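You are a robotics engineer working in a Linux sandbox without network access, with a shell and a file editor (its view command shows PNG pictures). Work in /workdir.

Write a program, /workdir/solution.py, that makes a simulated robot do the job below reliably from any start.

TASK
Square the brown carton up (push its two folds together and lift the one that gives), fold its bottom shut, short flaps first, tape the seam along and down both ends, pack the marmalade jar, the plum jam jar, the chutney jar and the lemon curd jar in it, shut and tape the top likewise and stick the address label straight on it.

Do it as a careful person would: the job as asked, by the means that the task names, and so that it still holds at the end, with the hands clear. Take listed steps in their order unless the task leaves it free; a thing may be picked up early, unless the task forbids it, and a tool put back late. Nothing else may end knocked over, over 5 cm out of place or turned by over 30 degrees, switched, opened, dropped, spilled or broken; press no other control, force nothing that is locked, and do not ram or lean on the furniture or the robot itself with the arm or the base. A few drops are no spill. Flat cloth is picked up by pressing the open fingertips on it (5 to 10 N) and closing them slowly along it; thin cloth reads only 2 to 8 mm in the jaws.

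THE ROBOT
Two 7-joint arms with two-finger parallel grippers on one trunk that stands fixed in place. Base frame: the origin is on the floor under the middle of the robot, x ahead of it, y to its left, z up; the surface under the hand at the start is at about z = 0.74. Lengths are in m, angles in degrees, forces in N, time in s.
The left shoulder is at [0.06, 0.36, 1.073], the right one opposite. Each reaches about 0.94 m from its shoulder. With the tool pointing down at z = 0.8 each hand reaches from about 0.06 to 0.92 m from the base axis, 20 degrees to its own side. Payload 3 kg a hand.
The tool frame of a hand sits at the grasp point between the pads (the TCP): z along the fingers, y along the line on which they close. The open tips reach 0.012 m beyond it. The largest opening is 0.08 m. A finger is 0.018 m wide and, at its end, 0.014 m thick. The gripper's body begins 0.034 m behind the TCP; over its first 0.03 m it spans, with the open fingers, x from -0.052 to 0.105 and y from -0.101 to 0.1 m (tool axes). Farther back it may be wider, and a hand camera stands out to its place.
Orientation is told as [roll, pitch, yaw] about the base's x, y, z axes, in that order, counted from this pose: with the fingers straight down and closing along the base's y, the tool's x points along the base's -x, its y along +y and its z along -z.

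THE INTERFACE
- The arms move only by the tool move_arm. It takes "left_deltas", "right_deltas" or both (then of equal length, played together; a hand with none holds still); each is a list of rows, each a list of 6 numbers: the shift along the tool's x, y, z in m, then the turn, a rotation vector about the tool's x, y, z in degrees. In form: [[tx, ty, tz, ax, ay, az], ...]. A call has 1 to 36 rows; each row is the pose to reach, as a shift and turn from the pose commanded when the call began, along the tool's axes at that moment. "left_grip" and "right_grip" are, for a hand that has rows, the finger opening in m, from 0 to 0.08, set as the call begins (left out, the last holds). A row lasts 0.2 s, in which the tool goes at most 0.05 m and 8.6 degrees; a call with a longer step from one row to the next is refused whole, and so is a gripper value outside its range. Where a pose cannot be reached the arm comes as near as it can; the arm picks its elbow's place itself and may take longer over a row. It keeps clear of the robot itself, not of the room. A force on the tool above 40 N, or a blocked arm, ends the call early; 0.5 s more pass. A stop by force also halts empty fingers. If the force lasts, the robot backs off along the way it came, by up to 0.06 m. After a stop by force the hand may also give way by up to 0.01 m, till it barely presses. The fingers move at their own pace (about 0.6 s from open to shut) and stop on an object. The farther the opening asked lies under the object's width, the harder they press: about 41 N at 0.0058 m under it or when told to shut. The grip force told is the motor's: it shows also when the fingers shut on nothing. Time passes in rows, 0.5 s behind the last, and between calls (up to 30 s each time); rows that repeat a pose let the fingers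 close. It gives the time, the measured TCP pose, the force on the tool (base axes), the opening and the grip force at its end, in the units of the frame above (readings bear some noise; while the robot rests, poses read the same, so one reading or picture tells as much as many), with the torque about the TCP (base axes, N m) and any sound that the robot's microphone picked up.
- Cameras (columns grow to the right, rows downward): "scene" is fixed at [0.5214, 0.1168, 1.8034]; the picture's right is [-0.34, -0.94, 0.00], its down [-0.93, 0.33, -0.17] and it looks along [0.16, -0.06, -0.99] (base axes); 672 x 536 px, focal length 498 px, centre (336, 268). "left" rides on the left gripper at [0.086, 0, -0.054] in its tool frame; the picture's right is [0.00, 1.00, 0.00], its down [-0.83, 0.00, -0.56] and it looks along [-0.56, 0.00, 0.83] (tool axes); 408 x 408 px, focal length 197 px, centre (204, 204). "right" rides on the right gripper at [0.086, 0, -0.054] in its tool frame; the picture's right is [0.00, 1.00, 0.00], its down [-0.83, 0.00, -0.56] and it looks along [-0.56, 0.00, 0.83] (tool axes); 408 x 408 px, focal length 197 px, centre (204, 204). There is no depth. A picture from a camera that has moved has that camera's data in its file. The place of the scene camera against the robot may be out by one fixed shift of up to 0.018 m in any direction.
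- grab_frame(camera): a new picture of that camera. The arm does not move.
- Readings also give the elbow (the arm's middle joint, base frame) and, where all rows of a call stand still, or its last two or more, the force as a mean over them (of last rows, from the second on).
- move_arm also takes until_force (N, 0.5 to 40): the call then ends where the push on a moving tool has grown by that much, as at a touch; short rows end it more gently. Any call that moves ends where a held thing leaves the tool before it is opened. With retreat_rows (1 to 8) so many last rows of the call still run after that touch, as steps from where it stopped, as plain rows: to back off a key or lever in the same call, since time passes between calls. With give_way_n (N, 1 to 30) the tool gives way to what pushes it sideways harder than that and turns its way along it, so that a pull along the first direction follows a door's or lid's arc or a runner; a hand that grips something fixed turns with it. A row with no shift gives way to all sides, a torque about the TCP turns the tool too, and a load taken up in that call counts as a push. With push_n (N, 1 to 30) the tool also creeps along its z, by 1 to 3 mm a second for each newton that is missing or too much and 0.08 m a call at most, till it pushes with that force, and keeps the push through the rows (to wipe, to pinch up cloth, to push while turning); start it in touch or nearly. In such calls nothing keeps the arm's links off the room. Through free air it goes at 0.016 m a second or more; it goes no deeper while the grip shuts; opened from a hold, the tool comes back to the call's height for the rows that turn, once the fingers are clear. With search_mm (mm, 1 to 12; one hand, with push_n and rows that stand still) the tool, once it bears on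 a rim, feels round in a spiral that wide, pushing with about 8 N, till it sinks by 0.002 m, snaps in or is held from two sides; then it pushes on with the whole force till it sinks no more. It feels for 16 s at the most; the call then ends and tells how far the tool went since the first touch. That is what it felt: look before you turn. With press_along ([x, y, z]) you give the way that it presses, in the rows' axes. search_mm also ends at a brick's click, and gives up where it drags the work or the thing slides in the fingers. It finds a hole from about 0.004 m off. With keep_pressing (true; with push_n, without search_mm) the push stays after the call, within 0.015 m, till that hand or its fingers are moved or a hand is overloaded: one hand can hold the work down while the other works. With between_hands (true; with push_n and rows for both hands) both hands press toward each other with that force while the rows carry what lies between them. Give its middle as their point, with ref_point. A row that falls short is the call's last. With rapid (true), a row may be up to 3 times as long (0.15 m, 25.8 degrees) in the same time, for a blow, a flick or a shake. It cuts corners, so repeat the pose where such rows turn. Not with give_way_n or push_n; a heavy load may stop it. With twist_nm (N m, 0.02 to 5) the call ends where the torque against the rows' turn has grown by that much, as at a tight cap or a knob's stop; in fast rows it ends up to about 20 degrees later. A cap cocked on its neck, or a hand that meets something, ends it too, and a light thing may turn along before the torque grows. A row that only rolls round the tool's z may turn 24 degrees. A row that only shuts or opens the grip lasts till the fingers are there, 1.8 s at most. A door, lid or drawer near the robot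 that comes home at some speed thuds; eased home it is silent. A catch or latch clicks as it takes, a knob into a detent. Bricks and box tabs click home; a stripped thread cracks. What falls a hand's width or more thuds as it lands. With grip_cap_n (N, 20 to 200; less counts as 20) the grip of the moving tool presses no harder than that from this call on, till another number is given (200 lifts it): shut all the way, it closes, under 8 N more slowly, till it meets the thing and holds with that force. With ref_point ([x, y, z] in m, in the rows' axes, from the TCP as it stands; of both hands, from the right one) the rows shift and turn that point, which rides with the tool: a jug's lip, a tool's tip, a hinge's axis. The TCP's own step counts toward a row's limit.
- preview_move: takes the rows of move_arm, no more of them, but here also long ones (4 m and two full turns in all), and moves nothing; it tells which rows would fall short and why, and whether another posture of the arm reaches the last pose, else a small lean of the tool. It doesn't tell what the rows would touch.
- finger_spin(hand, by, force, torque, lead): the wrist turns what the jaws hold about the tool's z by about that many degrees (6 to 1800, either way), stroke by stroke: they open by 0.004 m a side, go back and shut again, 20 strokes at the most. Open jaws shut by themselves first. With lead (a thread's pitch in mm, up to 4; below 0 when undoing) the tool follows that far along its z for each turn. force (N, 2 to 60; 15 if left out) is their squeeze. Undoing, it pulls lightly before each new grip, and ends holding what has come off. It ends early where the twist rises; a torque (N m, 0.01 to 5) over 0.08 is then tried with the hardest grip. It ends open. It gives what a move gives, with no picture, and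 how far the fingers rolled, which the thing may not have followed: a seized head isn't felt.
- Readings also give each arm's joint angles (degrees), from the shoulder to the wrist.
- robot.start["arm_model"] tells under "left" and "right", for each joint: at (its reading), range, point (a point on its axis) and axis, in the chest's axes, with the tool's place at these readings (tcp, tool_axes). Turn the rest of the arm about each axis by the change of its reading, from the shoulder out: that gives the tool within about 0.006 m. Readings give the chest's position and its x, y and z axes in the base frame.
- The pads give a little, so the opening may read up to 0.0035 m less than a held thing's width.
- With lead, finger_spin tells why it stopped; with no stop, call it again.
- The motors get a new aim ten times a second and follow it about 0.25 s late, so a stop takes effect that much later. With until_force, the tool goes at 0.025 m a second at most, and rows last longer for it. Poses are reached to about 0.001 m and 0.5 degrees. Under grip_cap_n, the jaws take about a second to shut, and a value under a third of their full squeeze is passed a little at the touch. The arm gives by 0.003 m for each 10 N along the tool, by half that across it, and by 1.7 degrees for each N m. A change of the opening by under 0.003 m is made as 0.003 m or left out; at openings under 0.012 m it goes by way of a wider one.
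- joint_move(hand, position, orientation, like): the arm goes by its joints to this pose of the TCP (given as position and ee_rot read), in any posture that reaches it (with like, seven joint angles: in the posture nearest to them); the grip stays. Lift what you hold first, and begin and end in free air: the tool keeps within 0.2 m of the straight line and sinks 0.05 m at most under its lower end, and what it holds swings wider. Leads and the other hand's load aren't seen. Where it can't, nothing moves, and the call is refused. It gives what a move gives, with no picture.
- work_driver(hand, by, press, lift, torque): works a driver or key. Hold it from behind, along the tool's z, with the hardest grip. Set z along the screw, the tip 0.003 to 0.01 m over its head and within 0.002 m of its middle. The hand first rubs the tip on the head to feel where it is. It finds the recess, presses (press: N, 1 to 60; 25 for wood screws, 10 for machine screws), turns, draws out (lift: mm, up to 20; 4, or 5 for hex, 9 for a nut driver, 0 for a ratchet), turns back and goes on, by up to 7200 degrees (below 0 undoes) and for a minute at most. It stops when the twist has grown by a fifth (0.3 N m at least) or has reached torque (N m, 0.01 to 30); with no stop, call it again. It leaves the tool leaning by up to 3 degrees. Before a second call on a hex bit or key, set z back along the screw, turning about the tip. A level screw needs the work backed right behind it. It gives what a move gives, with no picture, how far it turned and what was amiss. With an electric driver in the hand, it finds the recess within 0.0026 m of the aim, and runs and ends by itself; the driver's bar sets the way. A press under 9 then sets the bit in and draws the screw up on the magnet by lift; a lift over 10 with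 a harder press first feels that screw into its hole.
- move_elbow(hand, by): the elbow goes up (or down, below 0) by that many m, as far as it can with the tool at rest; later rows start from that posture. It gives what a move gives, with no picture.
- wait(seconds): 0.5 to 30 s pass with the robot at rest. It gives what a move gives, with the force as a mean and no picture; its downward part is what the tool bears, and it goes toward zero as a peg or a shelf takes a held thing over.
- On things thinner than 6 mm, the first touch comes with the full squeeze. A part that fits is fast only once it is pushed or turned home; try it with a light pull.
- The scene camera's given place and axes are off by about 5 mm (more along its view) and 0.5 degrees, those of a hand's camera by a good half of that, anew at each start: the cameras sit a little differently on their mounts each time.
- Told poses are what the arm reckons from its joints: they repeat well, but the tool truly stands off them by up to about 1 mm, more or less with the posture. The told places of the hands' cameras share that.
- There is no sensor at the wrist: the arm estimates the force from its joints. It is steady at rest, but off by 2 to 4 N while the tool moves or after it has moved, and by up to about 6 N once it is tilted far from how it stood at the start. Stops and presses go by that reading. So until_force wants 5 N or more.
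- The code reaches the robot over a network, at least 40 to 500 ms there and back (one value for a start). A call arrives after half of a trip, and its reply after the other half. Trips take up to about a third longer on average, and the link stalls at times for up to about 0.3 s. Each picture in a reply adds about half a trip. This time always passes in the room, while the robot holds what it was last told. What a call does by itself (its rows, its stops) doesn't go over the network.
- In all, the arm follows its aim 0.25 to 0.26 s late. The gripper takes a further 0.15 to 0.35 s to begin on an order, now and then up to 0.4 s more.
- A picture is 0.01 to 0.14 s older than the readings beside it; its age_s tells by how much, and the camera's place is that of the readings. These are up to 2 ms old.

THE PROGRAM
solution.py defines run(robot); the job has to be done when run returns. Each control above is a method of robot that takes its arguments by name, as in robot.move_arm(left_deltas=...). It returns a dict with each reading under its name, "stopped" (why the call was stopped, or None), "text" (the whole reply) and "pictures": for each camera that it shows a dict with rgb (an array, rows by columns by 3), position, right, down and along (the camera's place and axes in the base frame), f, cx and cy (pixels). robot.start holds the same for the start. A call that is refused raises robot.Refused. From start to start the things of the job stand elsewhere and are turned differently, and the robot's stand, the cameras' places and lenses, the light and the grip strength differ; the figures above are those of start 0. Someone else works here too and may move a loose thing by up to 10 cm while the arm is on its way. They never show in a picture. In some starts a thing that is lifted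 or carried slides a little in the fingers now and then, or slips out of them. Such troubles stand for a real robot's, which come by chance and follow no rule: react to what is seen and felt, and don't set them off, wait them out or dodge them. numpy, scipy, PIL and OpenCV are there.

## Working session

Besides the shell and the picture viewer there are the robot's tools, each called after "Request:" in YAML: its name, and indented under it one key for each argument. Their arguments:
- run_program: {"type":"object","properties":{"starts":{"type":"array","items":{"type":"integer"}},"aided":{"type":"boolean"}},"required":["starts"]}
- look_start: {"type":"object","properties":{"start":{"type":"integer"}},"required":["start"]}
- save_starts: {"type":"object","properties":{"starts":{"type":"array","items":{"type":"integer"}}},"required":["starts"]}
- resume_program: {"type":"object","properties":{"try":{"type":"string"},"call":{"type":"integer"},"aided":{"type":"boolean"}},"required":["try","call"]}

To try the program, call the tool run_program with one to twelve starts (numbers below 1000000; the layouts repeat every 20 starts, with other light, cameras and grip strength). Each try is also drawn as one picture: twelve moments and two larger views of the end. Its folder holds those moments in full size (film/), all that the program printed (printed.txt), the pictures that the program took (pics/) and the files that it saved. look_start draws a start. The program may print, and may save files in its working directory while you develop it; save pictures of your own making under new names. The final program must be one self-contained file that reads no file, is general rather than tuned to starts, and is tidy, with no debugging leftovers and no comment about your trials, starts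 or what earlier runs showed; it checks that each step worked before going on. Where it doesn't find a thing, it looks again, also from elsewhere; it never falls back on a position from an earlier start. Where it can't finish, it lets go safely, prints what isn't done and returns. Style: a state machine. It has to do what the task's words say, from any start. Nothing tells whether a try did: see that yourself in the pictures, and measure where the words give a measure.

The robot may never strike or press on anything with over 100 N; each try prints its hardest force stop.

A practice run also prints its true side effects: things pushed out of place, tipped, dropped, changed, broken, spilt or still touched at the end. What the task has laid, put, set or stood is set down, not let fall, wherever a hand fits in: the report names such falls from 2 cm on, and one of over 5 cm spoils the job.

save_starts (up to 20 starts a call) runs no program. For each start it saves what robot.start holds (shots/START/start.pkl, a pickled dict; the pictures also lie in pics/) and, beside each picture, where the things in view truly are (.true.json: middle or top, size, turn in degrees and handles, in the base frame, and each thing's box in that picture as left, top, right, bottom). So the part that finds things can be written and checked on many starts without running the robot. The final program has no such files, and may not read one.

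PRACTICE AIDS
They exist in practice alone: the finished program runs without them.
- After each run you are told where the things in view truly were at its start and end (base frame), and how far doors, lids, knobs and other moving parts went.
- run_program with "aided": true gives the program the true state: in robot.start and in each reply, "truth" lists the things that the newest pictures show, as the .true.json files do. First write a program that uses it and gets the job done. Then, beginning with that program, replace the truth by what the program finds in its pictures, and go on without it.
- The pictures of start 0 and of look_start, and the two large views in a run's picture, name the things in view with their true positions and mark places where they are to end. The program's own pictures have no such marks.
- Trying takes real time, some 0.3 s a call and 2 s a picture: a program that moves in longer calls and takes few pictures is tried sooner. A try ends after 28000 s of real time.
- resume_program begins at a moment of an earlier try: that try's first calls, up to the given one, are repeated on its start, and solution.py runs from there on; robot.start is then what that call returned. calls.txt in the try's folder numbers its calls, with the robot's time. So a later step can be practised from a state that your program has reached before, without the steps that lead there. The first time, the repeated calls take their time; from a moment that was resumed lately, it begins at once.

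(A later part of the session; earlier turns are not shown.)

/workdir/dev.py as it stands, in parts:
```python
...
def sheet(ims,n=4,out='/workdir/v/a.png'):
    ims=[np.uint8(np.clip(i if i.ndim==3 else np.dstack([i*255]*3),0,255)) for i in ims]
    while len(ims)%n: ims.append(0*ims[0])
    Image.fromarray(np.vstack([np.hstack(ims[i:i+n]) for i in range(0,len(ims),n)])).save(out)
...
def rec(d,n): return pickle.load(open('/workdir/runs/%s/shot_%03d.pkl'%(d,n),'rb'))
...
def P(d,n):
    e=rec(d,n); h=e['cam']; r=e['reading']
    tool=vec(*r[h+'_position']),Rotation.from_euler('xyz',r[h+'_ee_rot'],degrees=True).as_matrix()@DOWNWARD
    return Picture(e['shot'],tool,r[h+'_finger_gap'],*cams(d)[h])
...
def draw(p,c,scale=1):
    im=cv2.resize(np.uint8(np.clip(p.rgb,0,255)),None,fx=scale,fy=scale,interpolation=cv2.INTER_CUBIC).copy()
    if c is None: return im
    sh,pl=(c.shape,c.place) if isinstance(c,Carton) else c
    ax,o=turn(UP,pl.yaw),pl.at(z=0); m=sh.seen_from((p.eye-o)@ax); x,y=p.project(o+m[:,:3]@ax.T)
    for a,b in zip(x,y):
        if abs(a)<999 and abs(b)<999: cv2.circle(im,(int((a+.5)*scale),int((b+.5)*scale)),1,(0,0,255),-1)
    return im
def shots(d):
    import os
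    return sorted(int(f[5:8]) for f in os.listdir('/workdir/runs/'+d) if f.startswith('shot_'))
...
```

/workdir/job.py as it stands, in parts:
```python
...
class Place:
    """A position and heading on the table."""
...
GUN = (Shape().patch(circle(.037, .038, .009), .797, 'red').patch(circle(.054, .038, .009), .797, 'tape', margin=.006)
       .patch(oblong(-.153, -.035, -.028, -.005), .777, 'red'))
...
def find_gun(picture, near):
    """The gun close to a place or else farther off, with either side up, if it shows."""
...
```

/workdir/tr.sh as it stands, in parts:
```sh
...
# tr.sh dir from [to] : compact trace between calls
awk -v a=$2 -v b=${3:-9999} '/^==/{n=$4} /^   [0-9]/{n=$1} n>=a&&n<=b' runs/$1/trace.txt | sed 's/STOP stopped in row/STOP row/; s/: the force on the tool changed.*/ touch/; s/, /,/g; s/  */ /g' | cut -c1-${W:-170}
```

Request:
run_program:
  starts: [0,13,16,11]

```text
start 0: the program ran to its end; ended at 525 s after 176 calls; force stops 0; side effects: yellow towel was pushed out of place; picture: runs/081_start0/film.png
truly, at the start (base frame, m): brown carton middle [0.704, -0.175, 0.742], turned -79.0 degrees; marmalade jar middle [0.624, 0.238, 0.771], turned -119.0 degrees; brown carton inside top [0.66, -0.184, 0.818], turned -79.0 degrees; plum jam jar middle [0.6, 0.16, 0.771], turned -110.0 degrees; chutney jar middle [0.702, 0.214, 0.771], turned -101.0 degrees; lemon curd jar middle [0.678, 0.136, 0.771], turned -92.0 degrees; address label middle [0.847, 0.098, 0.815], turned -85.0 degrees; brown carton left bottom flap middle [0.614, -0.162, 0.748], turned to 0.0 degrees (shut 90.0, open 0.0); brown carton front bottom flap middle [0.616, -0.192, 0.742], turned to 0.0 degrees (shut 90.0, open 0.0); red tray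 middle [0.651, 0.187, 0.746], turned -107.0 degrees; brown carton left wall middle [0.698, -0.145, 0.748], turned to 2.0 degrees (shut 90.0, open 0.0); brown carton back bottom flap middle [0.645, -0.339, 0.751], turned to 0.0 degrees (shut 90.0, open 0.0); brown carton back wall middle [0.732, -0.322, 0.751], turned to 178.0 degrees (shut 90.0, open 0.0); brown carton left top flap middle [0.781, -0.129, 0.748], turned to 0.0 degrees (shut 90.0, open 0.0); brown carton front top flap middle [0.791, -0.158, 0.742], turned to 0.0 degrees (shut 90.0, open 0.0); brown carton back top flap middle [0.819, -0.305, 0.751], turned to 0.0 degrees (shut 90.0, open 0.0)
truly, at the end (base frame, m): marmalade jar middle [0.624, 0.238, 0.771], turned -119.0 degrees; brown carton inside top [0.662, -0.175, 0.818], turned -81.0 degrees; plum jam jar middle [0.6, 0.16, 0.771], turned -110.0 degrees; chutney jar middle [0.702, 0.214, 0.771], turned -101.0 degrees; lemon curd jar middle [0.678, 0.136, 0.771], turned -92.0 degrees; address label middle [0.847, 0.098, 0.815], turned -85.0 degrees; red tray middle [0.651, 0.187, 0.746], turned -107.0 degrees; brown carton back bottom flap middle [0.642, -0.33, 0.751], turned to 0.0 degrees (shut 90.0, open 0.0)
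truly, parts that move: brown carton left bottom flap turns from 90 (shut) to 0 (open) degrees: 0 at the start, 0 to 0 on the way, 0 at the end; brown carton front bottom flap turns from 90 (shut) to 0 (open) degrees: 0 at the start, 0 to 0 on the way, -0 at the end; brown carton left wall turns from 90 (shut) to 0 (open) degrees: 2 at the start, 2 to 2 on the way, 2 at the end; brown carton back bottom flap turns from 90 (shut) to 0 (open) degrees: 0 at the start, 0 to 0 on the way, 0 at the end; brown carton back wall turns from 90 (shut) to 0 (open) degrees: 178 at the start, 178 to 178 on the way, 178 at the end; brown carton left top flap turns from 90 (shut) to 0 (open) degrees: 0 at the start, 0 to 0 on the way, 0 at the end; brown carton front top flap turns from 90 (shut) to 0 (open) degrees: 0 at the start, 0 to 0 on the way, 0 at the end; brown carton back top flap turns from 90 (shut) to 0 (open) degrees: 0 at the start, 0 to 0 on the way, 0 at the end
[(70, True)] stopped in row 6 (right hand): the held thing left the tool; the commanded pose is now the measured one
[(70, True)] ok
setup [(135, True)] the right hand cannot reach [ 0.8  -0.71  0.77]
[(135, True)] the right hand cannot reach [ 0.68 -0.79  1.17]
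[(135, True)] the right hand cannot reach [ 0.97 -0.65  0.77]
setup [(-125, False), (-20, True)] the right hand cannot reach [ 0.97 -0.65  0.77]
[(-125, False), (-20, True)] the tape gun is not to be found
[(-125, False), (-20, True)] the tape gun is not to be found
setup [(-120, False)] the tape gun is not to be found
[(-120, False)] the tape gun is not to be found
[(-120, False)] the tape gun is not to be found
halted at experiment call 176
survey experiment

start 13: the program ran to its end; ended at 416 s after 164 calls; force stops 1, the hardest at 40 N; side effects: none; picture: runs/081_start13/film.png
truly, at the start (base frame, m): brown carton middle [0.518, -0.041, 0.742], turned -106.0 degrees; marmalade jar middle [0.431, 0.357, 0.771], turned -113.0 degrees; brown carton inside top [0.475, -0.028, 0.818], turned -106.0 degrees; plum jam jar middle [0.415, 0.277, 0.771], turned -104.0 degrees; chutney jar middle [0.512, 0.341, 0.771], turned -95.0 degrees; lemon curd jar middle [0.495, 0.26, 0.771], turned -86.0 degrees; address label middle [0.651, 0.201, 0.815], turned -80.0 degrees; red tray middle [0.463, 0.309, 0.746], turned -101.0 degrees; brown carton left bottom flap middle [0.445, 0.012, 0.748], turned to 0.0 degrees (shut 90.0, open 0.0); brown carton front bottom flap middle [0.433, -0.015, 0.742], turned to 0.0 degrees (shut 90.0, open 0.0); brown carton back bottom flap middle [0.39, -0.159, 0.751], turned to 0.0 degrees (shut 90.0, open 0.0); orange t-shirt middle [0.559, 0.614, 0.772], its own corners (two of the hem, then the upper outer ends) [[0.471, 0.606, 0.742], [0.544, 0.619, 0.741], [0.604, 0.516, 0.741], [0.5, 0.69, 0.741]], the middle of its top edge [0.646, 0.591, 0.742], 21% lying open; brown carton left wall middle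 [0.526, -0.012, 0.748], turned to 2.0 degrees (shut 90.0, open 0.0); brown carton back wall middle [0.475, -0.184, 0.751], turned to 178.0 degrees (shut 90.0, open 0.0); brown carton left top flap middle [0.608, -0.036, 0.748], turned to 0.0 degrees (shut 90.0, open 0.0); brown carton front top flap middle [0.603, -0.066, 0.742], turned to 0.0 degrees (shut 90.0, open 0.0)
truly, at the end (base frame, m): marmalade jar middle [0.431, 0.357, 0.771], turned -113.0 degrees; brown carton inside top [0.47, 0.003, 0.818], turned -115.0 degrees; plum jam jar middle [0.415, 0.277, 0.771], turned -104.0 degrees; chutney jar middle [0.512, 0.341, 0.771], turned -95.0 degrees; lemon curd jar middle [0.495, 0.26, 0.771], turned -86.0 degrees; address label middle [0.651, 0.201, 0.815], turned -80.0 degrees; brown carton left bottom flap middle [0.446, 0.047, 0.748], turned to 0.1 degrees (shut 90.0, open 0.0); red tape gun middle [0.538, -0.376, 0.769], turned -27.0 degrees; brown carton front bottom flap middle [0.43, 0.022, 0.742], turned to 0.1 degrees (shut 90.0, open 0.0); brown carton left wall middle [0.523, 0.011, 0.748], turned to 2.0 degrees (shut 90.0, open 0.0); red tray middle [0.463, 0.309, 0.746], turned -101.0 degrees; label feeder middle [0.677, 0.205, 0.777], turned -80.0 degrees; yellow tea towel middle [0.688, -0.687, 0.768], its own corners [[0.685, -0.73, 0.741], [0.656, -0.808, 0.741], [0.738, -0.692, 0.741], [0.734, -0.553, 0.741]], 19% lying open; brown carton left top flap middle [0.6, -0.025, 0.748], turned to 0.1 degrees (shut 90.0, open 0.0); brown carton front top flap middle [0.591, -0.054, 0.742], turned to 0.1 degrees (shut 90.0, open 0.0); brown carton back bottom flap middle [0.366, -0.114, 0.751], turned to 0.0 degrees (shut 90.0, open 0.0)
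truly, parts that move: brown carton left bottom flap turns from 90 (shut) to 0 (open) degrees: 0 at the start, 0 to 0.1 on the way, 0.1 at the end; brown carton front bottom flap turns from 90 (shut) to 0 (open) degrees: 0 at the start, 0 to 0.1 on the way, 0.1 at the end; brown carton back bottom flap turns from 90 (shut) to 0 (open) degrees: 0 at the start, 0 to 0 on the way, 0 at the end; brown carton left wall turns from 90 (shut) to 0 (open) degrees: 2 at the start, 2 to 2 on the way, 2 at the end; brown carton back wall turns from 90 (shut) to 0 (open) degrees: 178 at the start, 178 to 178 on the way, 178 at the end; brown carton left top flap turns from 90 (shut) to 0 (open) degrees: 0 at the start, 0 to 0.1 on the way, 0.1 at the end; brown carton front top flap turns from 90 (shut) to 0 (open) degrees: 0 at the start, 0 to 0.1 on the way, 0.1 at the end; brown carton back top flap turns from 90 (shut) to 0 (open) degrees: 0 at the start, 0 to 0.5 on the way, 0.5 at the end
[(70, True)] ok
[(135, True)] stopped in row 3 (right hand): the force on the tool passed its limit at 40 N (the readings are from after the stop); the commanded pose is now the measured one
[(135, True)] the handle is not between the fingers
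setup [(-125, False), (-20, True)] the handle is not between the fingers
[(-125, False), (-20, True)] the right hand meets something
[(-125, False), (-20, True)] the right hand meets something
setup [(-120, False)] the handle is not between the fingers
[(-120, False)] the right hand meets something
[(-120, False)] the handle is not between the fingers
halted at experiment call 164
survey experiment

start 16: the program ran to its end; ended at 608 s after 178 calls; force stops 0; side effects: none; picture: runs/081_start16/film.png
truly, at the start (base frame, m): marmalade jar middle [0.336, 0.057, 0.771], turned -100.0 degrees; brown carton inside top [0.407, -0.221, 0.818], turned -76.0 degrees; plum jam jar middle [0.339, -0.025, 0.771], turned -91.0 degrees; chutney jar middle [0.418, 0.06, 0.771], turned -82.0 degrees; lemon curd jar middle [0.421, -0.022, 0.771], turned -73.0 degrees; address label middle [0.54, -0.004, 0.815], turned -97.0 degrees; brown carton back top flap middle [0.572, -0.335, 0.751], turned to 0.0 degrees (shut 90.0, open 0.0); brown carton back wall middle [0.486, -0.356, 0.751], turned to 178.0 degrees (shut 90.0, open 0.0); brown carton right wall middle [0.493, -0.385, 0.744], turned to 2.0 degrees (shut 90.0, open 0.0); carton leaflet middle [0.798, -0.32, 0.873], turned -91.0 degrees; brown carton front top flap middle [0.537, -0.189, 0.742], turned to 0.0 degrees (shut 90.0, open 0.0); brown carton back bottom flap middle [0.399, -0.377, 0.751], turned to 0.0 degrees (shut 90.0, open 0.0); brown carton right bottom flap middle [0.41, -0.405, 0.744], turned to -0.0 degrees (shut 90.0, open 0.0); brown carton left top flap middle [0.526, -0.161, 0.748], turned to 0.0 degrees (shut 90.0, open 0.0); label feeder middle [0.566, -0.007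, 0.777], turned -97.0 degrees; brown carton left wall middle [0.443, -0.181, 0.748], turned to 2.0 degrees (shut 90.0, open 0.0)
truly, at the end (base frame, m): brown carton middle [0.45, -0.21, 0.742], turned -76.0 degrees; marmalade jar middle [0.336, 0.057, 0.771], turned -100.0 degrees; brown carton inside top [0.407, -0.221, 0.818], turned -76.0 degrees; plum jam jar middle [0.339, -0.025, 0.771], turned -91.0 degrees; chutney jar middle [0.418, 0.06, 0.771], turned -82.0 degrees; lemon curd jar middle [0.421, -0.022, 0.771], turned -73.0 degrees; address label middle [0.54, -0.004, 0.815], turned -97.0 degrees; red tape gun middle [0.419, -0.647, 0.769], turned 12.0 degrees; brown carton right bottom flap middle [0.41, -0.405, 0.744], turned to -0.0 degrees (shut 90.0, open 0.0); brown carton right wall middle [0.493, -0.385, 0.744], turned to 2.0 degrees (shut 90.0, open 0.0); brown carton back bottom flap middle [0.399, -0.377, 0.751], turned to 0.0 degrees (shut 90.0, open 0.0); brown carton back wall middle [0.486, -0.356, 0.751], turned to 178.0 degrees (shut 90.0, open 0.0); brown carton back top flap middle [0.572, -0.335, 0.751], turned to 0.0 degrees (shut 90.0, open 0.0)
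truly, parts that move: brown carton back top flap turns from 90 (shut) to 0 (open) degrees: 0 at the start, 0 to 0 on the way, 0 at the end; brown carton back wall turns from 90 (shut) to 0 (open) degrees: 178 at the start, 178 to 178 on the way, 178 at the end; brown carton right wall turns from 90 (shut) to 0 (open) degrees: 2 at the start, 2 to 2 on the way, 2 at the end; brown carton front top flap turns from 90 (shut) to 0 (open) degrees: 0 at the start, 0 to 0 on the way, 0 at the end; brown carton back bottom flap turns from 90 (shut) to 0 (open) degrees: 0 at the start, 0 to 0 on the way, 0 at the end; brown carton right bottom flap turns from 90 (shut) to 0 (open) degrees: -0 at the start, -0 to -0 on the way, -0 at the end; brown carton left top flap turns from 90 (shut) to 0 (open) degrees: 0 at the start, 0 to 0 on the way, 0 at the end; brown carton left wall turns from 90 (shut) to 0 (open) degrees: 2 at the start, 2 to 2 on the way, 2 at the end
[(70, True)] ok
[(135, True)] ok
[(-125, False), (-20, True)] ok
[(-120, False)] ok
halted at experiment call 178
survey experiment

start 11: the program ran to its end; ended at 574 s after 182 calls; force stops 1, the hardest at 40 N; side effects: none; picture: runs/081_start11/film.png
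truly, at the start (base frame, m): marmalade jar middle [0.348, 0.088, 0.771], turned -19.0 degrees; brown carton inside top [0.378, -0.33, 0.818], turned 2.0 degrees; plum jam jar middle [0.429, 0.078, 0.771], turned -10.0 degrees; chutney jar middle [0.359, 0.169, 0.771], turned -1.0 degrees; lemon curd jar middle [0.44, 0.159, 0.771], turned 8.0 degrees; address label middle [0.563, 0.066, 0.815], turned -97.0 degrees; brown carton back bottom flap middle [0.529, -0.368, 0.751], turned to 0.0 degrees (shut 90.0, open 0.0); brown carton back wall middle [0.526, -0.28, 0.751], turned to 178.0 degrees (shut 90.0, open 0.0); brown carton back top flap middle [0.522, -0.191, 0.751], turned to 0.0 degrees (shut 90.0, open 0.0); brown carton front bottom flap middle [0.38, -0.374, 0.742], turned to 0.0 degrees (shut 90.0, open 0.0); label feeder middle [0.588, 0.062, 0.777], turned -97.0 degrees; red tape gun middle [0.451, -0.537, 0.769], turned -14.0 degrees; brown carton left bottom flap middle [0.349, -0.372, 0.748], turned to 0.0 degrees (shut 90.0, open 0.0); brown carton left wall middle [0.346, -0.287, 0.748], turned to 2.0 degrees (shut 90.0, open 0.0); carton leaflet middle [0.807, -0.223, 0.873], turned -85.0 degrees; brown carton front top flap middle [0.373, -0.197, 0.742], turned to 0.0 degrees (shut 90.0, open 0.0)
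truly, at the end (base frame, m): marmalade jar middle [0.348, 0.088, 0.771], turned -19.0 degrees; brown carton inside top [0.378, -0.33, 0.819], turned 2.0 degrees; plum jam jar middle [0.429, 0.078, 0.771], turned -10.0 degrees; chutney jar middle [0.359, 0.169, 0.771], turned -1.0 degrees; lemon curd jar middle [0.44, 0.159, 0.771], turned 8.0 degrees; address label middle [0.563, 0.066, 0.815], turned -97.0 degrees; red tape gun middle [0.506, -0.532, 0.789], turned -11.0 degrees; red tray middle [0.394, 0.123, 0.746], turned -7.0 degrees; label feeder middle [0.588, 0.062, 0.777], turned -97.0 degrees; brown carton back bottom flap middle [0.529, -0.368, 0.751], turned to 0.5 degrees (shut 90.0, open 0.0); brown carton front bottom flap middle [0.38, -0.374, 0.742], turned to 0.1 degrees (shut 90.0, open 0.0); brown carton left bottom flap middle [0.349, -0.372, 0.748], turned to -0.0 degrees (shut 90.0, open 0.0); brown carton back wall middle [0.526, -0.28, 0.751], turned to 178.0 degrees (shut 90.0, open 0.0)
truly, parts that move: brown carton back bottom flap turns from 90 (shut) to 0 (open) degrees: 0 at the start, 0 to 0.5 on the way, 0.5 at the end; brown carton back wall turns from 90 (shut) to 0 (open) degrees: 178 at the start, 178 to 178 on the way, 178 at the end; brown carton back top flap turns from 90 (shut) to 0 (open) degrees: 0 at the start, 0 to 0 on the way, 0 at the end; brown carton front bottom flap turns from 90 (shut) to 0 (open) degrees: 0 at the start, 0 to 0.1 on the way, 0.1 at the end; brown carton left bottom flap turns from 90 (shut) to 0 (open) degrees: 0 at the start, 0 to 0 on the way, -0 at the end; brown carton left wall turns from 90 (shut) to 0 (open) degrees: 2 at the start, 2 to 2 on the way, 2 at the end; brown carton front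 top flap turns from 90 (shut) to 0 (open) degrees: 0 at the start, 0 to 0 on the way, 0 at the end; brown carton left top flap turns from 90 (shut) to 0 (open) degrees: 0 at the start, 0 to 0 on the way, -0 at the end
[(70, True)] ok
[(135, True)] ok
setup [(-125, False), (-20, True)] stopped in row 2 (right hand): the force on the tool passed its limit at 40 N (the readings are from after the stop); the commanded pose is now the measured one
[(-125, False), (-20, True)] the tape gun is not to be found
[(-125, False), (-20, True)] the tape gun is not to be found
setup [(-120, False)] the tape gun is not to be found
[(-120, False)] the tape gun is not to be found
[(-120, False)] the tape gun is not to be found
halted at experiment call 182
survey experiment
```

```bash
cd /workdir && cp job_079.py solution.py; for s in 13; do grep -v "locate" runs/081_start$s/trace.txt | sed 's/np.float64//g' | cut -c1-190 | sed -n 1,110p; done
```

```text
== survey call 0 t0
   1 t2.2 m L [0.379, 0.2, 1.2] F[-0.3, 0.4, -2.1] g0.0800 q[5, -38, 16, 134, 10, 83, 17] 
   3 t4.8 m R [0.38, -0.32, 1.2] F[-0.7, 1.6, -0.7] g0.0800 q[21, -44, -10, 138, -7, 85, 15] 
   5 t15.7 m R [0.501, -0.413, 0.909] F[-0.5, 1.1, -1.2] g0.0800 q[22, -1, -29, 148, -1, 34, -8] 
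  . find_gun Gun(x=(0.5474), y=(-0.3956), yaw=(1.8395352975252308), flipped=False) 0.2s
home Gun(x=(0.5474), y=(-0.3956), yaw=(1.8395352975252308), flipped=False) edge 0.3340000000000002
#### case [(70, True)]
   7 t17.2 m R [0.5, -0.413, 0.909] F[-0.4, 0.5, -1.9] g0.0800 q[22, -2, -29, 148, -2, 34, -8] 
  . find_gun Gun(x=(0.5474), y=(-0.3956), yaw=(1.8395352975252308), flipped=False) 0.2s
   9 t18.8 m R [0.42, -0.416, 0.888] F[0.0, 2.2, 0.7] g0.0800 q[17, -11, -29, 162, -12, 28, -2] 
   10 t24.2 m R [0.42, -0.416, 0.769] F[-0.7, 1.6, -1.7] g0.0601 q[10, 17, -11, 158, 33, 6, -35] 
   11 t27.5 m R [0.42, -0.416, 0.769] F[-0.2, 1.3, -1.6] g0.0218 q[10, 17, -11, 158, 33, 6, -35] 
   12 t32.2 m R [0.42, -0.416, 1.169] F[-0.5, 0.0, -5.1] g0.0218 q[20, -39, -22, 137, -14, 80, 3] 
   13 t37.7 m R [0.579, -0.341, 1.185] F[-0.2, 1.7, -4.5] g0.0218 q[-93, -49, 75, 102, 22, 92, 87] 
   14 t41.0 m R [0.579, -0.342, 1.047] F[0.0, 0.3, 0.1] g0.0222 q[-87, -27, 76, 129, 56, 68, 71] 
   15 t47.2 m R [0.488, -0.59, 0.768] F[-0.1, 0.6, -2.1] g0.0218 q[-148, -46, 127, 132, 68, 39, 37] 
   16 t49.1 m R [0.488, -0.59, 0.769] F[-0.1, 0.4, -0.8] g0.0601 q[-148, -46, 127, 132, 68, 38, 37] 
   17 t51.6 m R [0.488, -0.59, 0.97] F[-0.4, 0.4, -1.3] g0.0601 q[-116, -34, 86, 135, 41, 56, 52] 
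   18 t55.1 m R [0.48, -0.55, 1.1] F[-0.5, 1.0, -0.8] g0.0601 q[-81, -27, 51, 131, 22, 68, -42] 
   19 t58.3 j R [0.48, -0.55, 1.1] F[-0.6, 1.1, -1.5] g0.0601 q[3, -18, -25, 132, -8, 65, -18] 
== tidy_gun call 19 t58
   20 t60.2 m R [0.5, -0.414, 0.91] F[-0.9, 1.8, 0.8] g0.0800 q[10, -2, -18, 148, -1, 34, -8] 
  . find_gun Gun(x=(0.556), y=(-0.455), yaw=(67.08893438033232), flipped=True) 12.0s
   22 t75.2 m R [0.556, -0.455, 1.0] F[-0.6, 1.6, -0.2] g0.0800 q[10, -2, -20, 132, -1, 50, -77] 
  . find_gun Gun(x=(0.5544), y=(-0.4526), yaw=(69.79413334728122), flipped=True) 13.3s
   24 t91.1 m R [0.495, -0.566, 0.889] F[-0.7, 1.3, -0.7] g0.0800 q[1, 8, -26, 141, 6, 32, -99] 
   25 t96.6 m R [0.494, -0.567, 0.769] F[-0.1, 1.3, 0.1] g0.0589 q[-6, 27, -16, 138, 24, 18, -112] 
   26 t100.8 m R [0.494, -0.566, 0.769] F[-0.5, 1.3, 0.4] g0.0218 q[-6, 27, -16, 138, 24, 18, -112] 
   27 t105.5 m R [0.495, -0.567, 1.17] F[1.0, 1.6, -4.2] g0.0218 q[4, -16, -26, 120, -8, 75, -89] 
   28 t112.8 m R [0.648, -0.333, 1.186] F[-1.0, 1.7, -4.4] g0.0218 q[57, 35, -70, 76, 11, 103, 118] 
   29 t116.8 m R [0.649, -0.332, 1.045] F[0.9, 1.8, -5.8] g0.0218 q[79, 19, -84, 122, 53, 52, 95] 
   30 t122.9 m R [0.478, -0.534, 0.77] F[-0.5, 1.2, -1.9] g0.0218 q[36, 38, -49, 139, 65, 30, 62] 
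   31 t124.8 m R [0.477, -0.534, 0.769] F[-0.3, 2.4, -0.7] g0.0601 q[36, 38, -49, 139, 64, 31, 63] 
   32 t128.0 m R [0.478, -0.535, 0.969] F[1.4, 0.3, -0.7] g0.0601 q[81, 30, -104, 142, 37, 53, 80] 
   33 t133.5 m R [0.53, -0.474, 0.909] F[-0.3, 1.6, 0.2] g0.0800 q[90, -18, -106, 139, -28, 40, -43] 
  . find_gun Gun(x=(0.5584), y=(-0.41859999999999997), yaw=(50.86566366942364), flipped=False) 0.2s
   35 t135.0 m R [0.541, -0.467, 0.909] F[-0.8, 2.0, -0.6] g0.0800 q[94, -20, -108, 137, -30, 41, -42] 
  . find_gun Gun(x=(0.5588), y=(-0.41859999999999997), yaw=(50.86566366942364), flipped=False) 0.2s
   37 t136.6 m R [0.542, -0.466, 0.909] F[-0.2, 1.4, -0.9] g0.0800 q[95, -20, -108, 137, -30, 41, -42] 
   38 t142.9 m R [0.541, -0.467, 0.768] F[-0.5, 2.1, -0.6] g0.0593 q[119, -38, -138, 132, -55, 30, -25] 
   39 t146.3 m R [0.541, -0.467, 0.768] F[0.1, 2.6, -0.6] g0.0218 q[119, -38, -138, 132, -55, 30, -24] 
   40 t148.6 m R [0.541, -0.467, 0.878] F[-0.1, 1.2, -5.1] g0.0218 q[102, -23, -117, 137, -36, 38, -38] 
   41 t151.0 m R [0.541, -0.467, 1.069] F[-0.3, 1.8, -4.4] g0.0218 q[57, -23, -65, 128, -23, 64, -46] 
== return_gun call 41 t151
   42 t153.5 m R [0.501, -0.414, 1.039] F[0.6, -0.1, -6.0] g0.0218 q[44, -24, -49, 140, -21, 58, 7] 
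   43 t155.6 m R [0.5, -0.415, 0.878] F[-1.3, -0.3, -6.2] g0.0218 q[58, 7, -63, 148, 14, 30, -18] 
   44 t158.1 m R [0.5, -0.414, 0.78] F[-1.2, 1.7, -2.2] g0.0218 q[35, 26, -34, 143, 46, 20, -42] 
   45 t160.2 m R [0.5, -0.414, 0.77] F[1.2, 1.8, -1.8] g0.0218 q[33, 28, -31, 143, 48, 19, -44] STOP stopped in row 7 (right hand): the force on the tool changed by as much as was asked; the
   46 t162.1 m R [0.5, -0.414, 0.77] F[0.9, 1.6, 0.4] g0.0601 q[33, 28, -32, 142, 47, 20, -43] 
   47 t164.4 m R [0.502, -0.414, 0.969] F[0.3, 0.5, -2.1] g0.0601 q[53, -17, -60, 144, -20, 46, 6] 
   48 t166.3 m R [0.483, -0.55, 1.101] F[-0.9, 2.5, -1.5] g0.0601 q[40, -30, -56, 130, -26, 71, -3] 
   49 t168.2 j R [0.48, -0.55, 1.099] F[-1.3, 1.4, -1.1] g0.0601 q[3, -18, -26, 132, -8, 65, -18] 
#### case [(135, True)]
   50 t170.1 m R [0.5, -0.414, 0.909] F[0.1, 1.3, 0.7] g0.0800 q[11, -1, -18, 148, -1, 34, -7] 
  . find_gun Gun(x=(0.5498), y=(-0.396), yaw=(2.3805750909150163), flipped=False) 0.2s
   52 t171.6 m R [0.423, -0.418, 0.889] F[0.2, 2.0, -1.2] g0.0800 q[8, -10, -18, 162, -7, 27, -6] 
   53 t177.1 m R [0.423, -0.418, 0.769] F[-0.7, 1.6, -0.6] g0.0601 q[1, 17, -6, 159, 19, 5, -25] 
   54 t180.6 m R [0.423, -0.418, 0.769] F[-1.4, 1.2, -0.2] g0.0218 q[1, 17, -5, 159, 19, 5, -25] 
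   55 t185.3 m R [0.423, -0.417, 1.17] F[1.0, 0.6, -5.9] g0.0218 q[10, -36, -14, 137, -9, 78, -3] 
   56 t187.7 m R [0.44, -0.39, 1.186] F[0.0, 2.2, -4.3] g0.0218 q[-5, -44, 6, 147, -15, 60, 51] 
   57 t191.7 m R [0.44, -0.39, 1.046] F[1.2, -0.2, -5.0] g0.0218 q[-1, -15, -10, 137, 12, 79, 31] 
   58 t197.8 m R [0.626, -0.579, 0.772] F[0.4, 0.4, 0.0] g0.0218 q[-6, 39, -15, 112, 18, 31, 12] 
   59 t199.7 m R [0.626, -0.579, 0.771] F[-0.2, 0.8, -0.5] g0.0601 q[-6, 39, -15, 112, 18, 31, 12] 
   60 t202.1 m R [0.626, -0.578, 0.971] F[-0.1, 0.3, -1.5] g0.0601 q[-1, 17, -22, 112, 8, 52, 19] 
   61 t204.0 m R [0.479, -0.55, 1.1] F[0.0, 0.6, -2.0] g0.0601 q[-1, -18, -22, 132, -7, 64, -19] 
== tidy_gun call 61 t204
   62 t205.9 m R [0.5, -0.413, 0.91] F[-0.6, 1.3, -0.8] g0.0800 q[6, -2, -13, 148, -1, 33, -8] 
  . find_gun Gun(x=(0.5337999999999999), y=(-0.463), yaw=(134.39428467802054), flipped=True) 14.6s
   64 t222.7 m R [0.534, -0.463, 1.002] F[-0.6, 1.2, -0.9] g0.0800 q[2, -6, -14, 136, -2, 49, 35] 
  . find_gun Gun(x=(0.5337999999999999), y=(-0.46440000000000003), yaw=(134.7189085540544), flipped=True) 0.2s
   66 t224.8 m R [0.612, -0.567, 0.89] F[0.1, 0.2, -1.5] g0.0800 q[-5, 22, -16, 119, 9, 40, 19] 
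   67 t230.5 m R [0.612, -0.567, 0.771] F[1.8, 1.3, -0.4] g0.0589 q[-7, 37, -12, 116, 16, 28, 14] 
   68 t233.9 m R [0.612, -0.567, 0.771] F[1.7, 1.5, -0.5] g0.0218 q[-7, 37, -12, 116, 16, 28, 14] 
   69 t238.6 m R [0.612, -0.567, 1.17] F[-0.2, 1.1, -4.9] g0.0218 q[-2, 5, -19, 98, 1, 77, 24] 
   70 t242.1 m R [0.648, -0.332, 1.187] F[-1.4, 0.6, -4.4] g0.0218 q[11, 19, -2, 75, -16, 105, -43] 
   71 t245.4 m R [0.648, -0.332, 1.046] F[0.6, 0.5, -3.3] g0.0218 q[4, 2, -4, 124, 30, 41, -71] 
   72 t246.5 m R [0.64, -0.342, 1.038] F[-0.6, 0.7, -1.8] g0.0218 q[3, 2, -5, 126, 31, 40, -73] STOP stopped in row 3 (right hand): the force on the tool passed its limit at 40 N (the readin
  SETBACK stopped in row 3 (right hand): the force on the tool passed its limit at 40 N (the readings are from after the stop); the commanded pose is now the measured one
  SETBACK stopped in row 3 (right hand): the force on the tool passed its limit at 40 N (the readings are from after the stop); the commanded pose is now the measured one
  SETBACK stopped in row 3 (right hand): the force on the tool passed its limit at 40 N (the readings are from after the stop); the commanded pose is now the measured one
== recover call 72 t246
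   73 t248.0 m R [0.64, -0.341, 1.036] F[-0.9, 0.8, -0.6] g0.0339 q[3, 2, -4, 127, 31, 39, -73] 
   74 t249.2 m R [0.632, -0.351, 1.064] F[-0.4, 0.9, -2.6] g0.0339 q[2, -2, -5, 127, 28, 43, -72] 
   75 t250.3 m R [0.632, -0.35, 1.084] F[0.4, 2.4, -1.2] g0.0339 q[2, -3, -5, 125, 27, 45, -70] 
   76 t251.3 m L [0.38, 0.2, 1.2] F[-0.5, -1.4, -1.2] g0.0800 q[5, -38, 16, 134, 10, 83, 17] 
   77 t252.8 m L [0.38, 0.2, 1.23] F[0.8, 0.0, -2.0] g0.0800 q[5, -38, 15, 129, 9, 88, 17] 
   78 t253.7 m L [0.38, 0.2, 1.25] F[0.7, -1.2, -1.9] g0.0800 q[5, -37, 15, 126, 9, 90, 17] 
   79 t256.8 m L [0.45, 0.15, 1.1] F[0.7, -0.9, -1.6] g0.0800 q[5, -21, 22, 135, 8, 65, 21] R [0.48, -0.548, 1.1] F[-0.2, 1.7, -1.4] g0.0339 q[-15, -16, -9, 132, -3, 64, -22] 
== tidy_gun call 79 t257
   80 t259.8 m R [0.529, -0.473, 0.909] F[0.4, 0.7, -0.7] g0.0800 q[-7, 4, -7, 140, 0, 35, -64] 
  . find_gun Gun(x=(0.553), y=(-0.42119999999999996), yaw=(46.32092940494954), flipped=False) 0.2s
   82 t261.3 m R [0.531, -0.468, 0.908] F[-0.5, -0.2, -0.8] g0.0800 q[-6, 4, -7, 140, 0, 35, -60] 
   83 t267.6 m R [0.532, -0.468, 0.769] F[-0.3, 0.5, -0.1] g0.0589 q[-8, 26, -4, 138, 5, 16, -63] 
   84 t272.4 m R [0.532, -0.468, 0.769] F[-0.4, 0.6, 0.1] g0.0000 q[-8, 26, -4, 138, 5, 16, -63] 
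  SETBACK the handle is not between the fingers
  SETBACK the handle is not between the fingers
== recover call 84 t272
   85 t273.9 m R [0.532, -0.468, 0.769] F[0.5, 1.5, -0.1] g0.0121 q[-8, 26, -4, 138, 5, 16, -63] 
   86 t275.4 m R [0.532, -0.468, 0.799] F[0.1, 0.9, -0.4] g0.0121 q[-8, 21, -4, 140, 4, 20, -62] 
   87 t278.2 m R [0.532, -0.467, 1.06] F[-0.2, 0.6, -0.9] g0.0121 q[-7, -10, -6, 132, -1, 58, -58] 
   88 t279.3 m L [0.45, 0.15, 1.1] F[0.2, -1.4, -2.1] g0.0800 q[5, -21, 22, 135, 8, 65, 21] 
   89 t280.8 m L [0.45, 0.15, 1.13] F[-0.4, -1.4, -1.3] g0.0800 q[5, -22, 21, 131, 8, 70, 21] 
   90 t281.7 m L [0.45, 0.15, 1.15] F[0.6, -1.8, -2.0] g0.0800 q[5, -23, 21, 129, 8, 73, 21] 
   91 t283.6 m L [0.45, 0.15, 1.1] F[-0.4, -1.6, -1.1] g0.0800 q[5, -21, 22, 135, 8, 65, 21] R [0.48, -0.548, 1.1] F[1.0, 1.6, -1.6] g0.0121 q[-16, -16, -8, 132, -3, 64, -22] 
#### case [(-125, False), (-20, True)]
   92 t285.5 m R [0.533, -0.467, 0.909] F[-0.8, 1.1, 0.9] g0.0800 q[-7, 5, -5, 140, 0, 35, -59] 
  . find_gun Gun(x=(0.5464), y=(-0.41679999999999995), yaw=(34.41805395037446), flipped=False) 0.2s
   94 t287.4 m R [0.45, -0.502, 0.889] F[0.8, 2.9, -1.4] g0.0800 q[-11, -2, -9, 154, -1, 28, -54] 
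   95 t292.9 m R [0.451, -0.502, 0.769] F[-0.8, 1.0, 1.4] g0.0589 q[-14, 20, -4, 151, 8, 9, -60] 
   96 t296.9 m R [0.451, -0.502, 0.769] F[-0.8, 0.8, 1.3] g0.0000 q[-14, 20, -4, 151, 8, 9, -60] 
```

View /workdir/runs/081_start13/film.png

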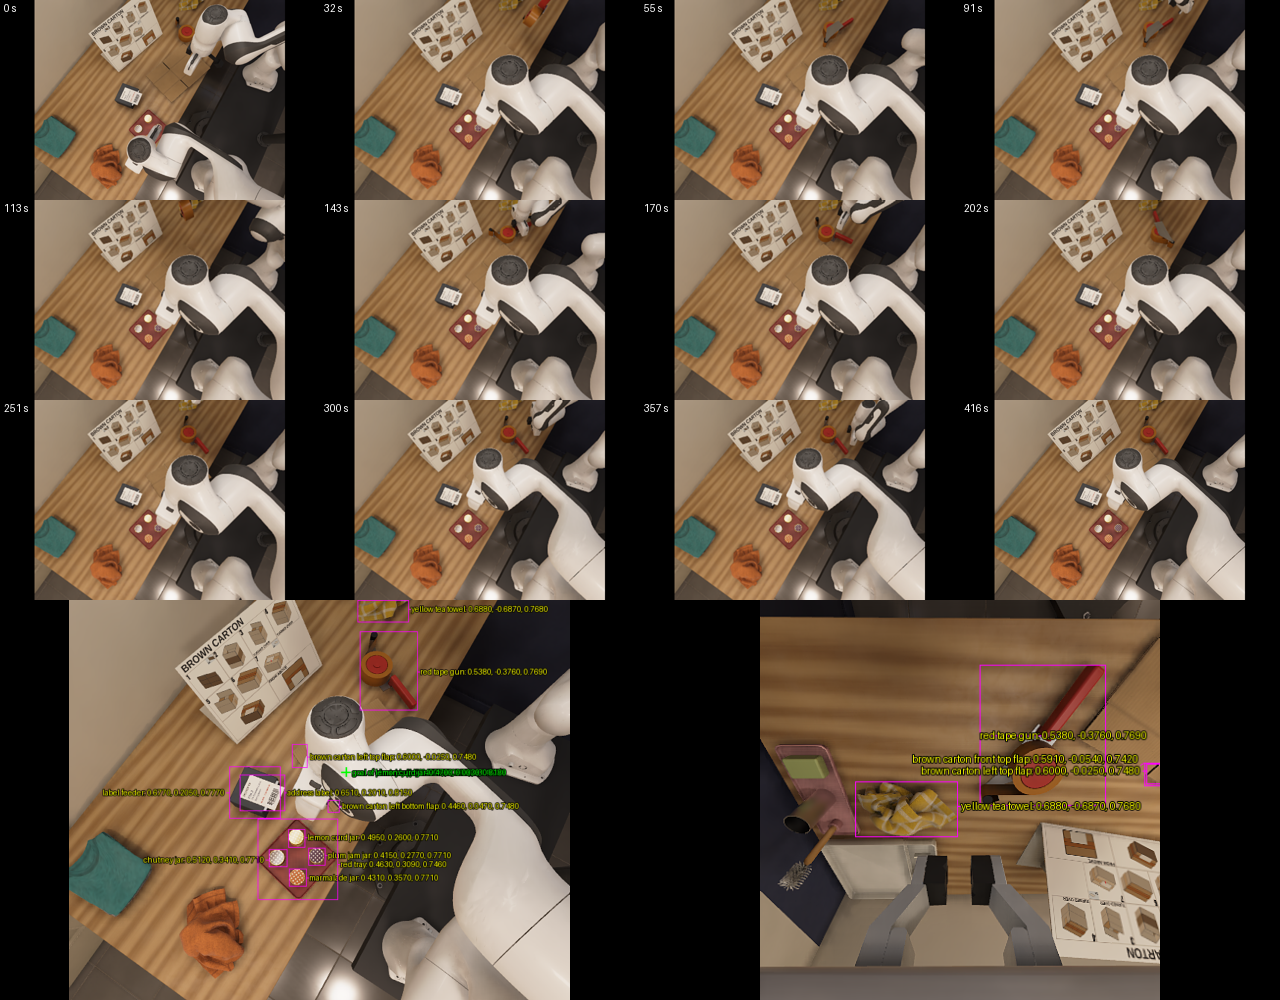

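```bash
cd /workdir && cat dev.py | sed -n 1,80p; grep -v "locate" runs/081_start13/trace.txt | sed 's/np.float64//g' | grep -E "find_gun|SETBACK|####" | cut -c1-150 | uniq | sed -n 14,60p
```

```text
import glob,pickle,json,sys,numpy as np,cv2
from PIL import Image
def build():
    src=''.join(open(f).read() for f in sorted(glob.glob('/workdir/src/*.py'))); open('/workdir/job.py','w').write(src)
build()
sys.path.insert(0,'/workdir')
from job import *
CAM=vec(.086,0,-.054); CAX=np.array([[0,1,0],[-.8268,0,-.5625],[-.5625,0,.8268]])
def shot(name):
    d=json.load(open(name+'.json')); d['rgb']=np.array(Image.open(name+'.png').convert('RGB')); return d
def toolof(s):
    R=np.array([s['right'],s['down'],s['along']]).T@CAX; return vec(*s['position'])-R@CAM,R
def things(n):
    T={}
    for f in sorted(glob.glob('/workdir/shots/%d/pics/*.true.json'%n)):
        for t in json.load(open(f))['things']: T[t['name']]=t
    return T
def pic(name,gap=.08,cal=None,gains=None):
    s=shot(name); c=shot(cal) if cal else s; m=mount_error(c)
    if gains is None:
        p=Picture(c,toolof(c),.08,m,1); X,Y=np.meshgrid(np.arange(.56,.75,.01),np.arange(-.6,.5,.01)); P=np.stack([X,Y,0*X+TABLE],-1)
        gains=WOOD/np.median(p.sample(p.rgb,P)[p.sample(p.clear,P)>.9],0)
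    return Picture(s,toolof(s),gap,m,gains)
def sheet(ims,n=4,out='/workdir/v/a.png'):
    ims=[np.uint8(np.clip(i if i.ndim==3 else np.dstack([i*255]*3),0,255)) for i in ims]
    while len(ims)%n: ims.append(0*ims[0])
    Image.fromarray(np.vstack([np.hstack(ims[i:i+n]) for i in range(0,len(ims),n)])).save(out)
def solution(tail):
    open('/workdir/solution.py','w').write(open('/workdir/job.py').read()+open('/workdir/spy.py').read()+tail)
def records(d):
    L=pickle.load(open(d+'/log.pkl','rb')); fs=[f[:-5] for f in sorted(glob.glob(d+'/pics/*.json'),key=lambda f:int(f.split('/')[-1].split('_')[0])) if not f.split('/')[-1].startswith('000') and not f.endswith('.true.json')]
    for e,f in zip(L,fs): e['file']=f
    return L
def rec(d,n): return pickle.load(open('/workdir/runs/%s/shot_%03d.pkl'%(d,n),'rb'))
def toolr(r,h): return vec(*r[h+'_position']),Rotation.from_euler('xyz',r[h+'_ee_rot'],degrees=True).as_matrix()@DOWNWARD
def cams(d):
    c={}
    for f in sorted(glob.glob('/workdir/runs/%s/state_*.pkl'%d))[::-1][:1]:
        c={h:v[1] for h,v in pickle.load(open(f,'rb'))['job'][1]['cameras'][1].items()}
    for n in shots(d)[:2] if len(c)<2 else ():
        e=rec(d,n); c.setdefault(e['cam'],calibration(e['shot'],toolr(e['reading'],e['cam'])))
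    return c
def P(d,n):
    e=rec(d,n); h=e['cam']; r=e['reading']
    tool=vec(*r[h+'_position']),Rotation.from_euler('xyz',r[h+'_ee_rot'],degrees=True).as_matrix()@DOWNWARD
    return Picture(e['shot'],tool,r[h+'_finger_gap'],*cams(d)[h])
def G(d,n): return [Carton(Place(*g[:3]),*g[3:]) for g in rec(d,n)['guesses']]
def draw(p,c,scale=1):
    im=cv2.resize(np.uint8(np.clip(p.rgb,0,255)),None,fx=scale,fy=scale,interpolation=cv2.INTER_CUBIC).copy()
    if c is None: return im
    sh,pl=(c.shape,c.place) if isinstance(c,Carton) else c
    ax,o=turn(UP,pl.yaw),pl.at(z=0); m=sh.seen_from((p.eye-o)@ax); x,y=p.project(o+m[:,:3]@ax.T)
    for a,b in zip(x,y):
        if abs(a)<999 and abs(b)<999: cv2.circle(im,(int((a+.5)*scale),int((b+.5)*scale)),1,(0,0,255),-1)
    return im
def shots(d):
    import os
    return sorted(int(f[5:8]) for f in os.listdir('/workdir/runs/'+d) if f.startswith('shot_'))
def raw(d,n): return rec(d,n)['shot']['rgb']
  SETBACK the handle is not between the fingers
#### case [(-125, False), (-20, True)]
  . find_gun Gun(x=(0.5464), y=(-0.41679999999999995), yaw=(34.41805395037446), flipped=False) 0.2s
  . find_gun Gun(x=(0.536), y=(-0.4026), yaw=(11.902875454575081), flipped=False) 0.2s
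  . find_gun Gun(x=(0.5356000000000001), y=(-0.402), yaw=(10.279756074405753), flipped=False) 0.2s
  SETBACK the right hand meets something
  . find_gun Gun(x=(0.5356000000000001), y=(-0.4006), yaw=(9.305884446304162), flipped=False) 0.2s
  SETBACK the right hand meets something
#### case [(-120, False)]
  . find_gun Gun(x=(0.5376000000000001), y=(-0.405), yaw=(17.854313181862636), flipped=False) 0.2s
  . find_gun Gun(x=(0.535), y=(-0.3982), yaw=(6.817101396711166), flipped=False) 0.2s
  . find_gun Gun(x=(0.535), y=(-0.3992), yaw=(8.764844652914348), flipped=False) 0.2s
  SETBACK the right hand meets something
  . find_gun Gun(x=(0.5374), y=(-0.4056), yaw=(18.07072909921851), flipped=False) 0.3s
  SETBACK the handle is not between the fingers
```

```bash
cd /workdir && python3 - <<'E'
from dev import *
d='081_start13'; ns=[n for n in shots(d) if n>78][:8]; print(ns)
ims=[]
for n in ns:
    p=P(d,n); g=find_gun(p,Place(.55,-.42,30)); print(n,rec(d,n)['t'],g)
    ims.append(draw(p,(GUN,g)) if g else draw(p,(GUN,Place())))
sheet(ims,4)
E
```

```text
[81, 93, 105, 107, 118, 129, 141, 143]
81 259.8 Gun(x=np.float64(0.5484), y=np.float64(-0.418), yaw=np.float64(37.790973024812786), flipped=False)
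93 285.5 Gun(x=np.float64(0.543), y=np.float64(-0.4134), yaw=np.float64(27.511216950407032), flipped=False)
105 309.9 Gun(x=np.float64(0.543), y=np.float64(-0.41259999999999997), yaw=np.float64(30.10820795867795), flipped=False)
107 311.4 Gun(x=np.float64(0.5396000000000001), y=np.float64(-0.40859999999999996), yaw=np.float64(21.66798718179743), flipped=False)
118 330.9 Gun(x=np.float64(0.546), y=np.float64(-0.4154), yaw=np.float64(36.49247752067731), flipped=False)
129 350.2 Gun(x=np.float64(0.5456000000000001), y=np.float64(-0.4144), yaw=np.float64(35.951437727287555), flipped=False)
141 373.4 Gun(x=np.float64(0.5436000000000001), y=np.float64(-0.41159999999999997), yaw=np.float64(30.86566366942364), flipped=False)
143 375.0 Gun(x=np.float64(0.5506000000000001), y=np.float64(-0.41759999999999997), yaw=np.float64(44.71628238020193), flipped=False)
```

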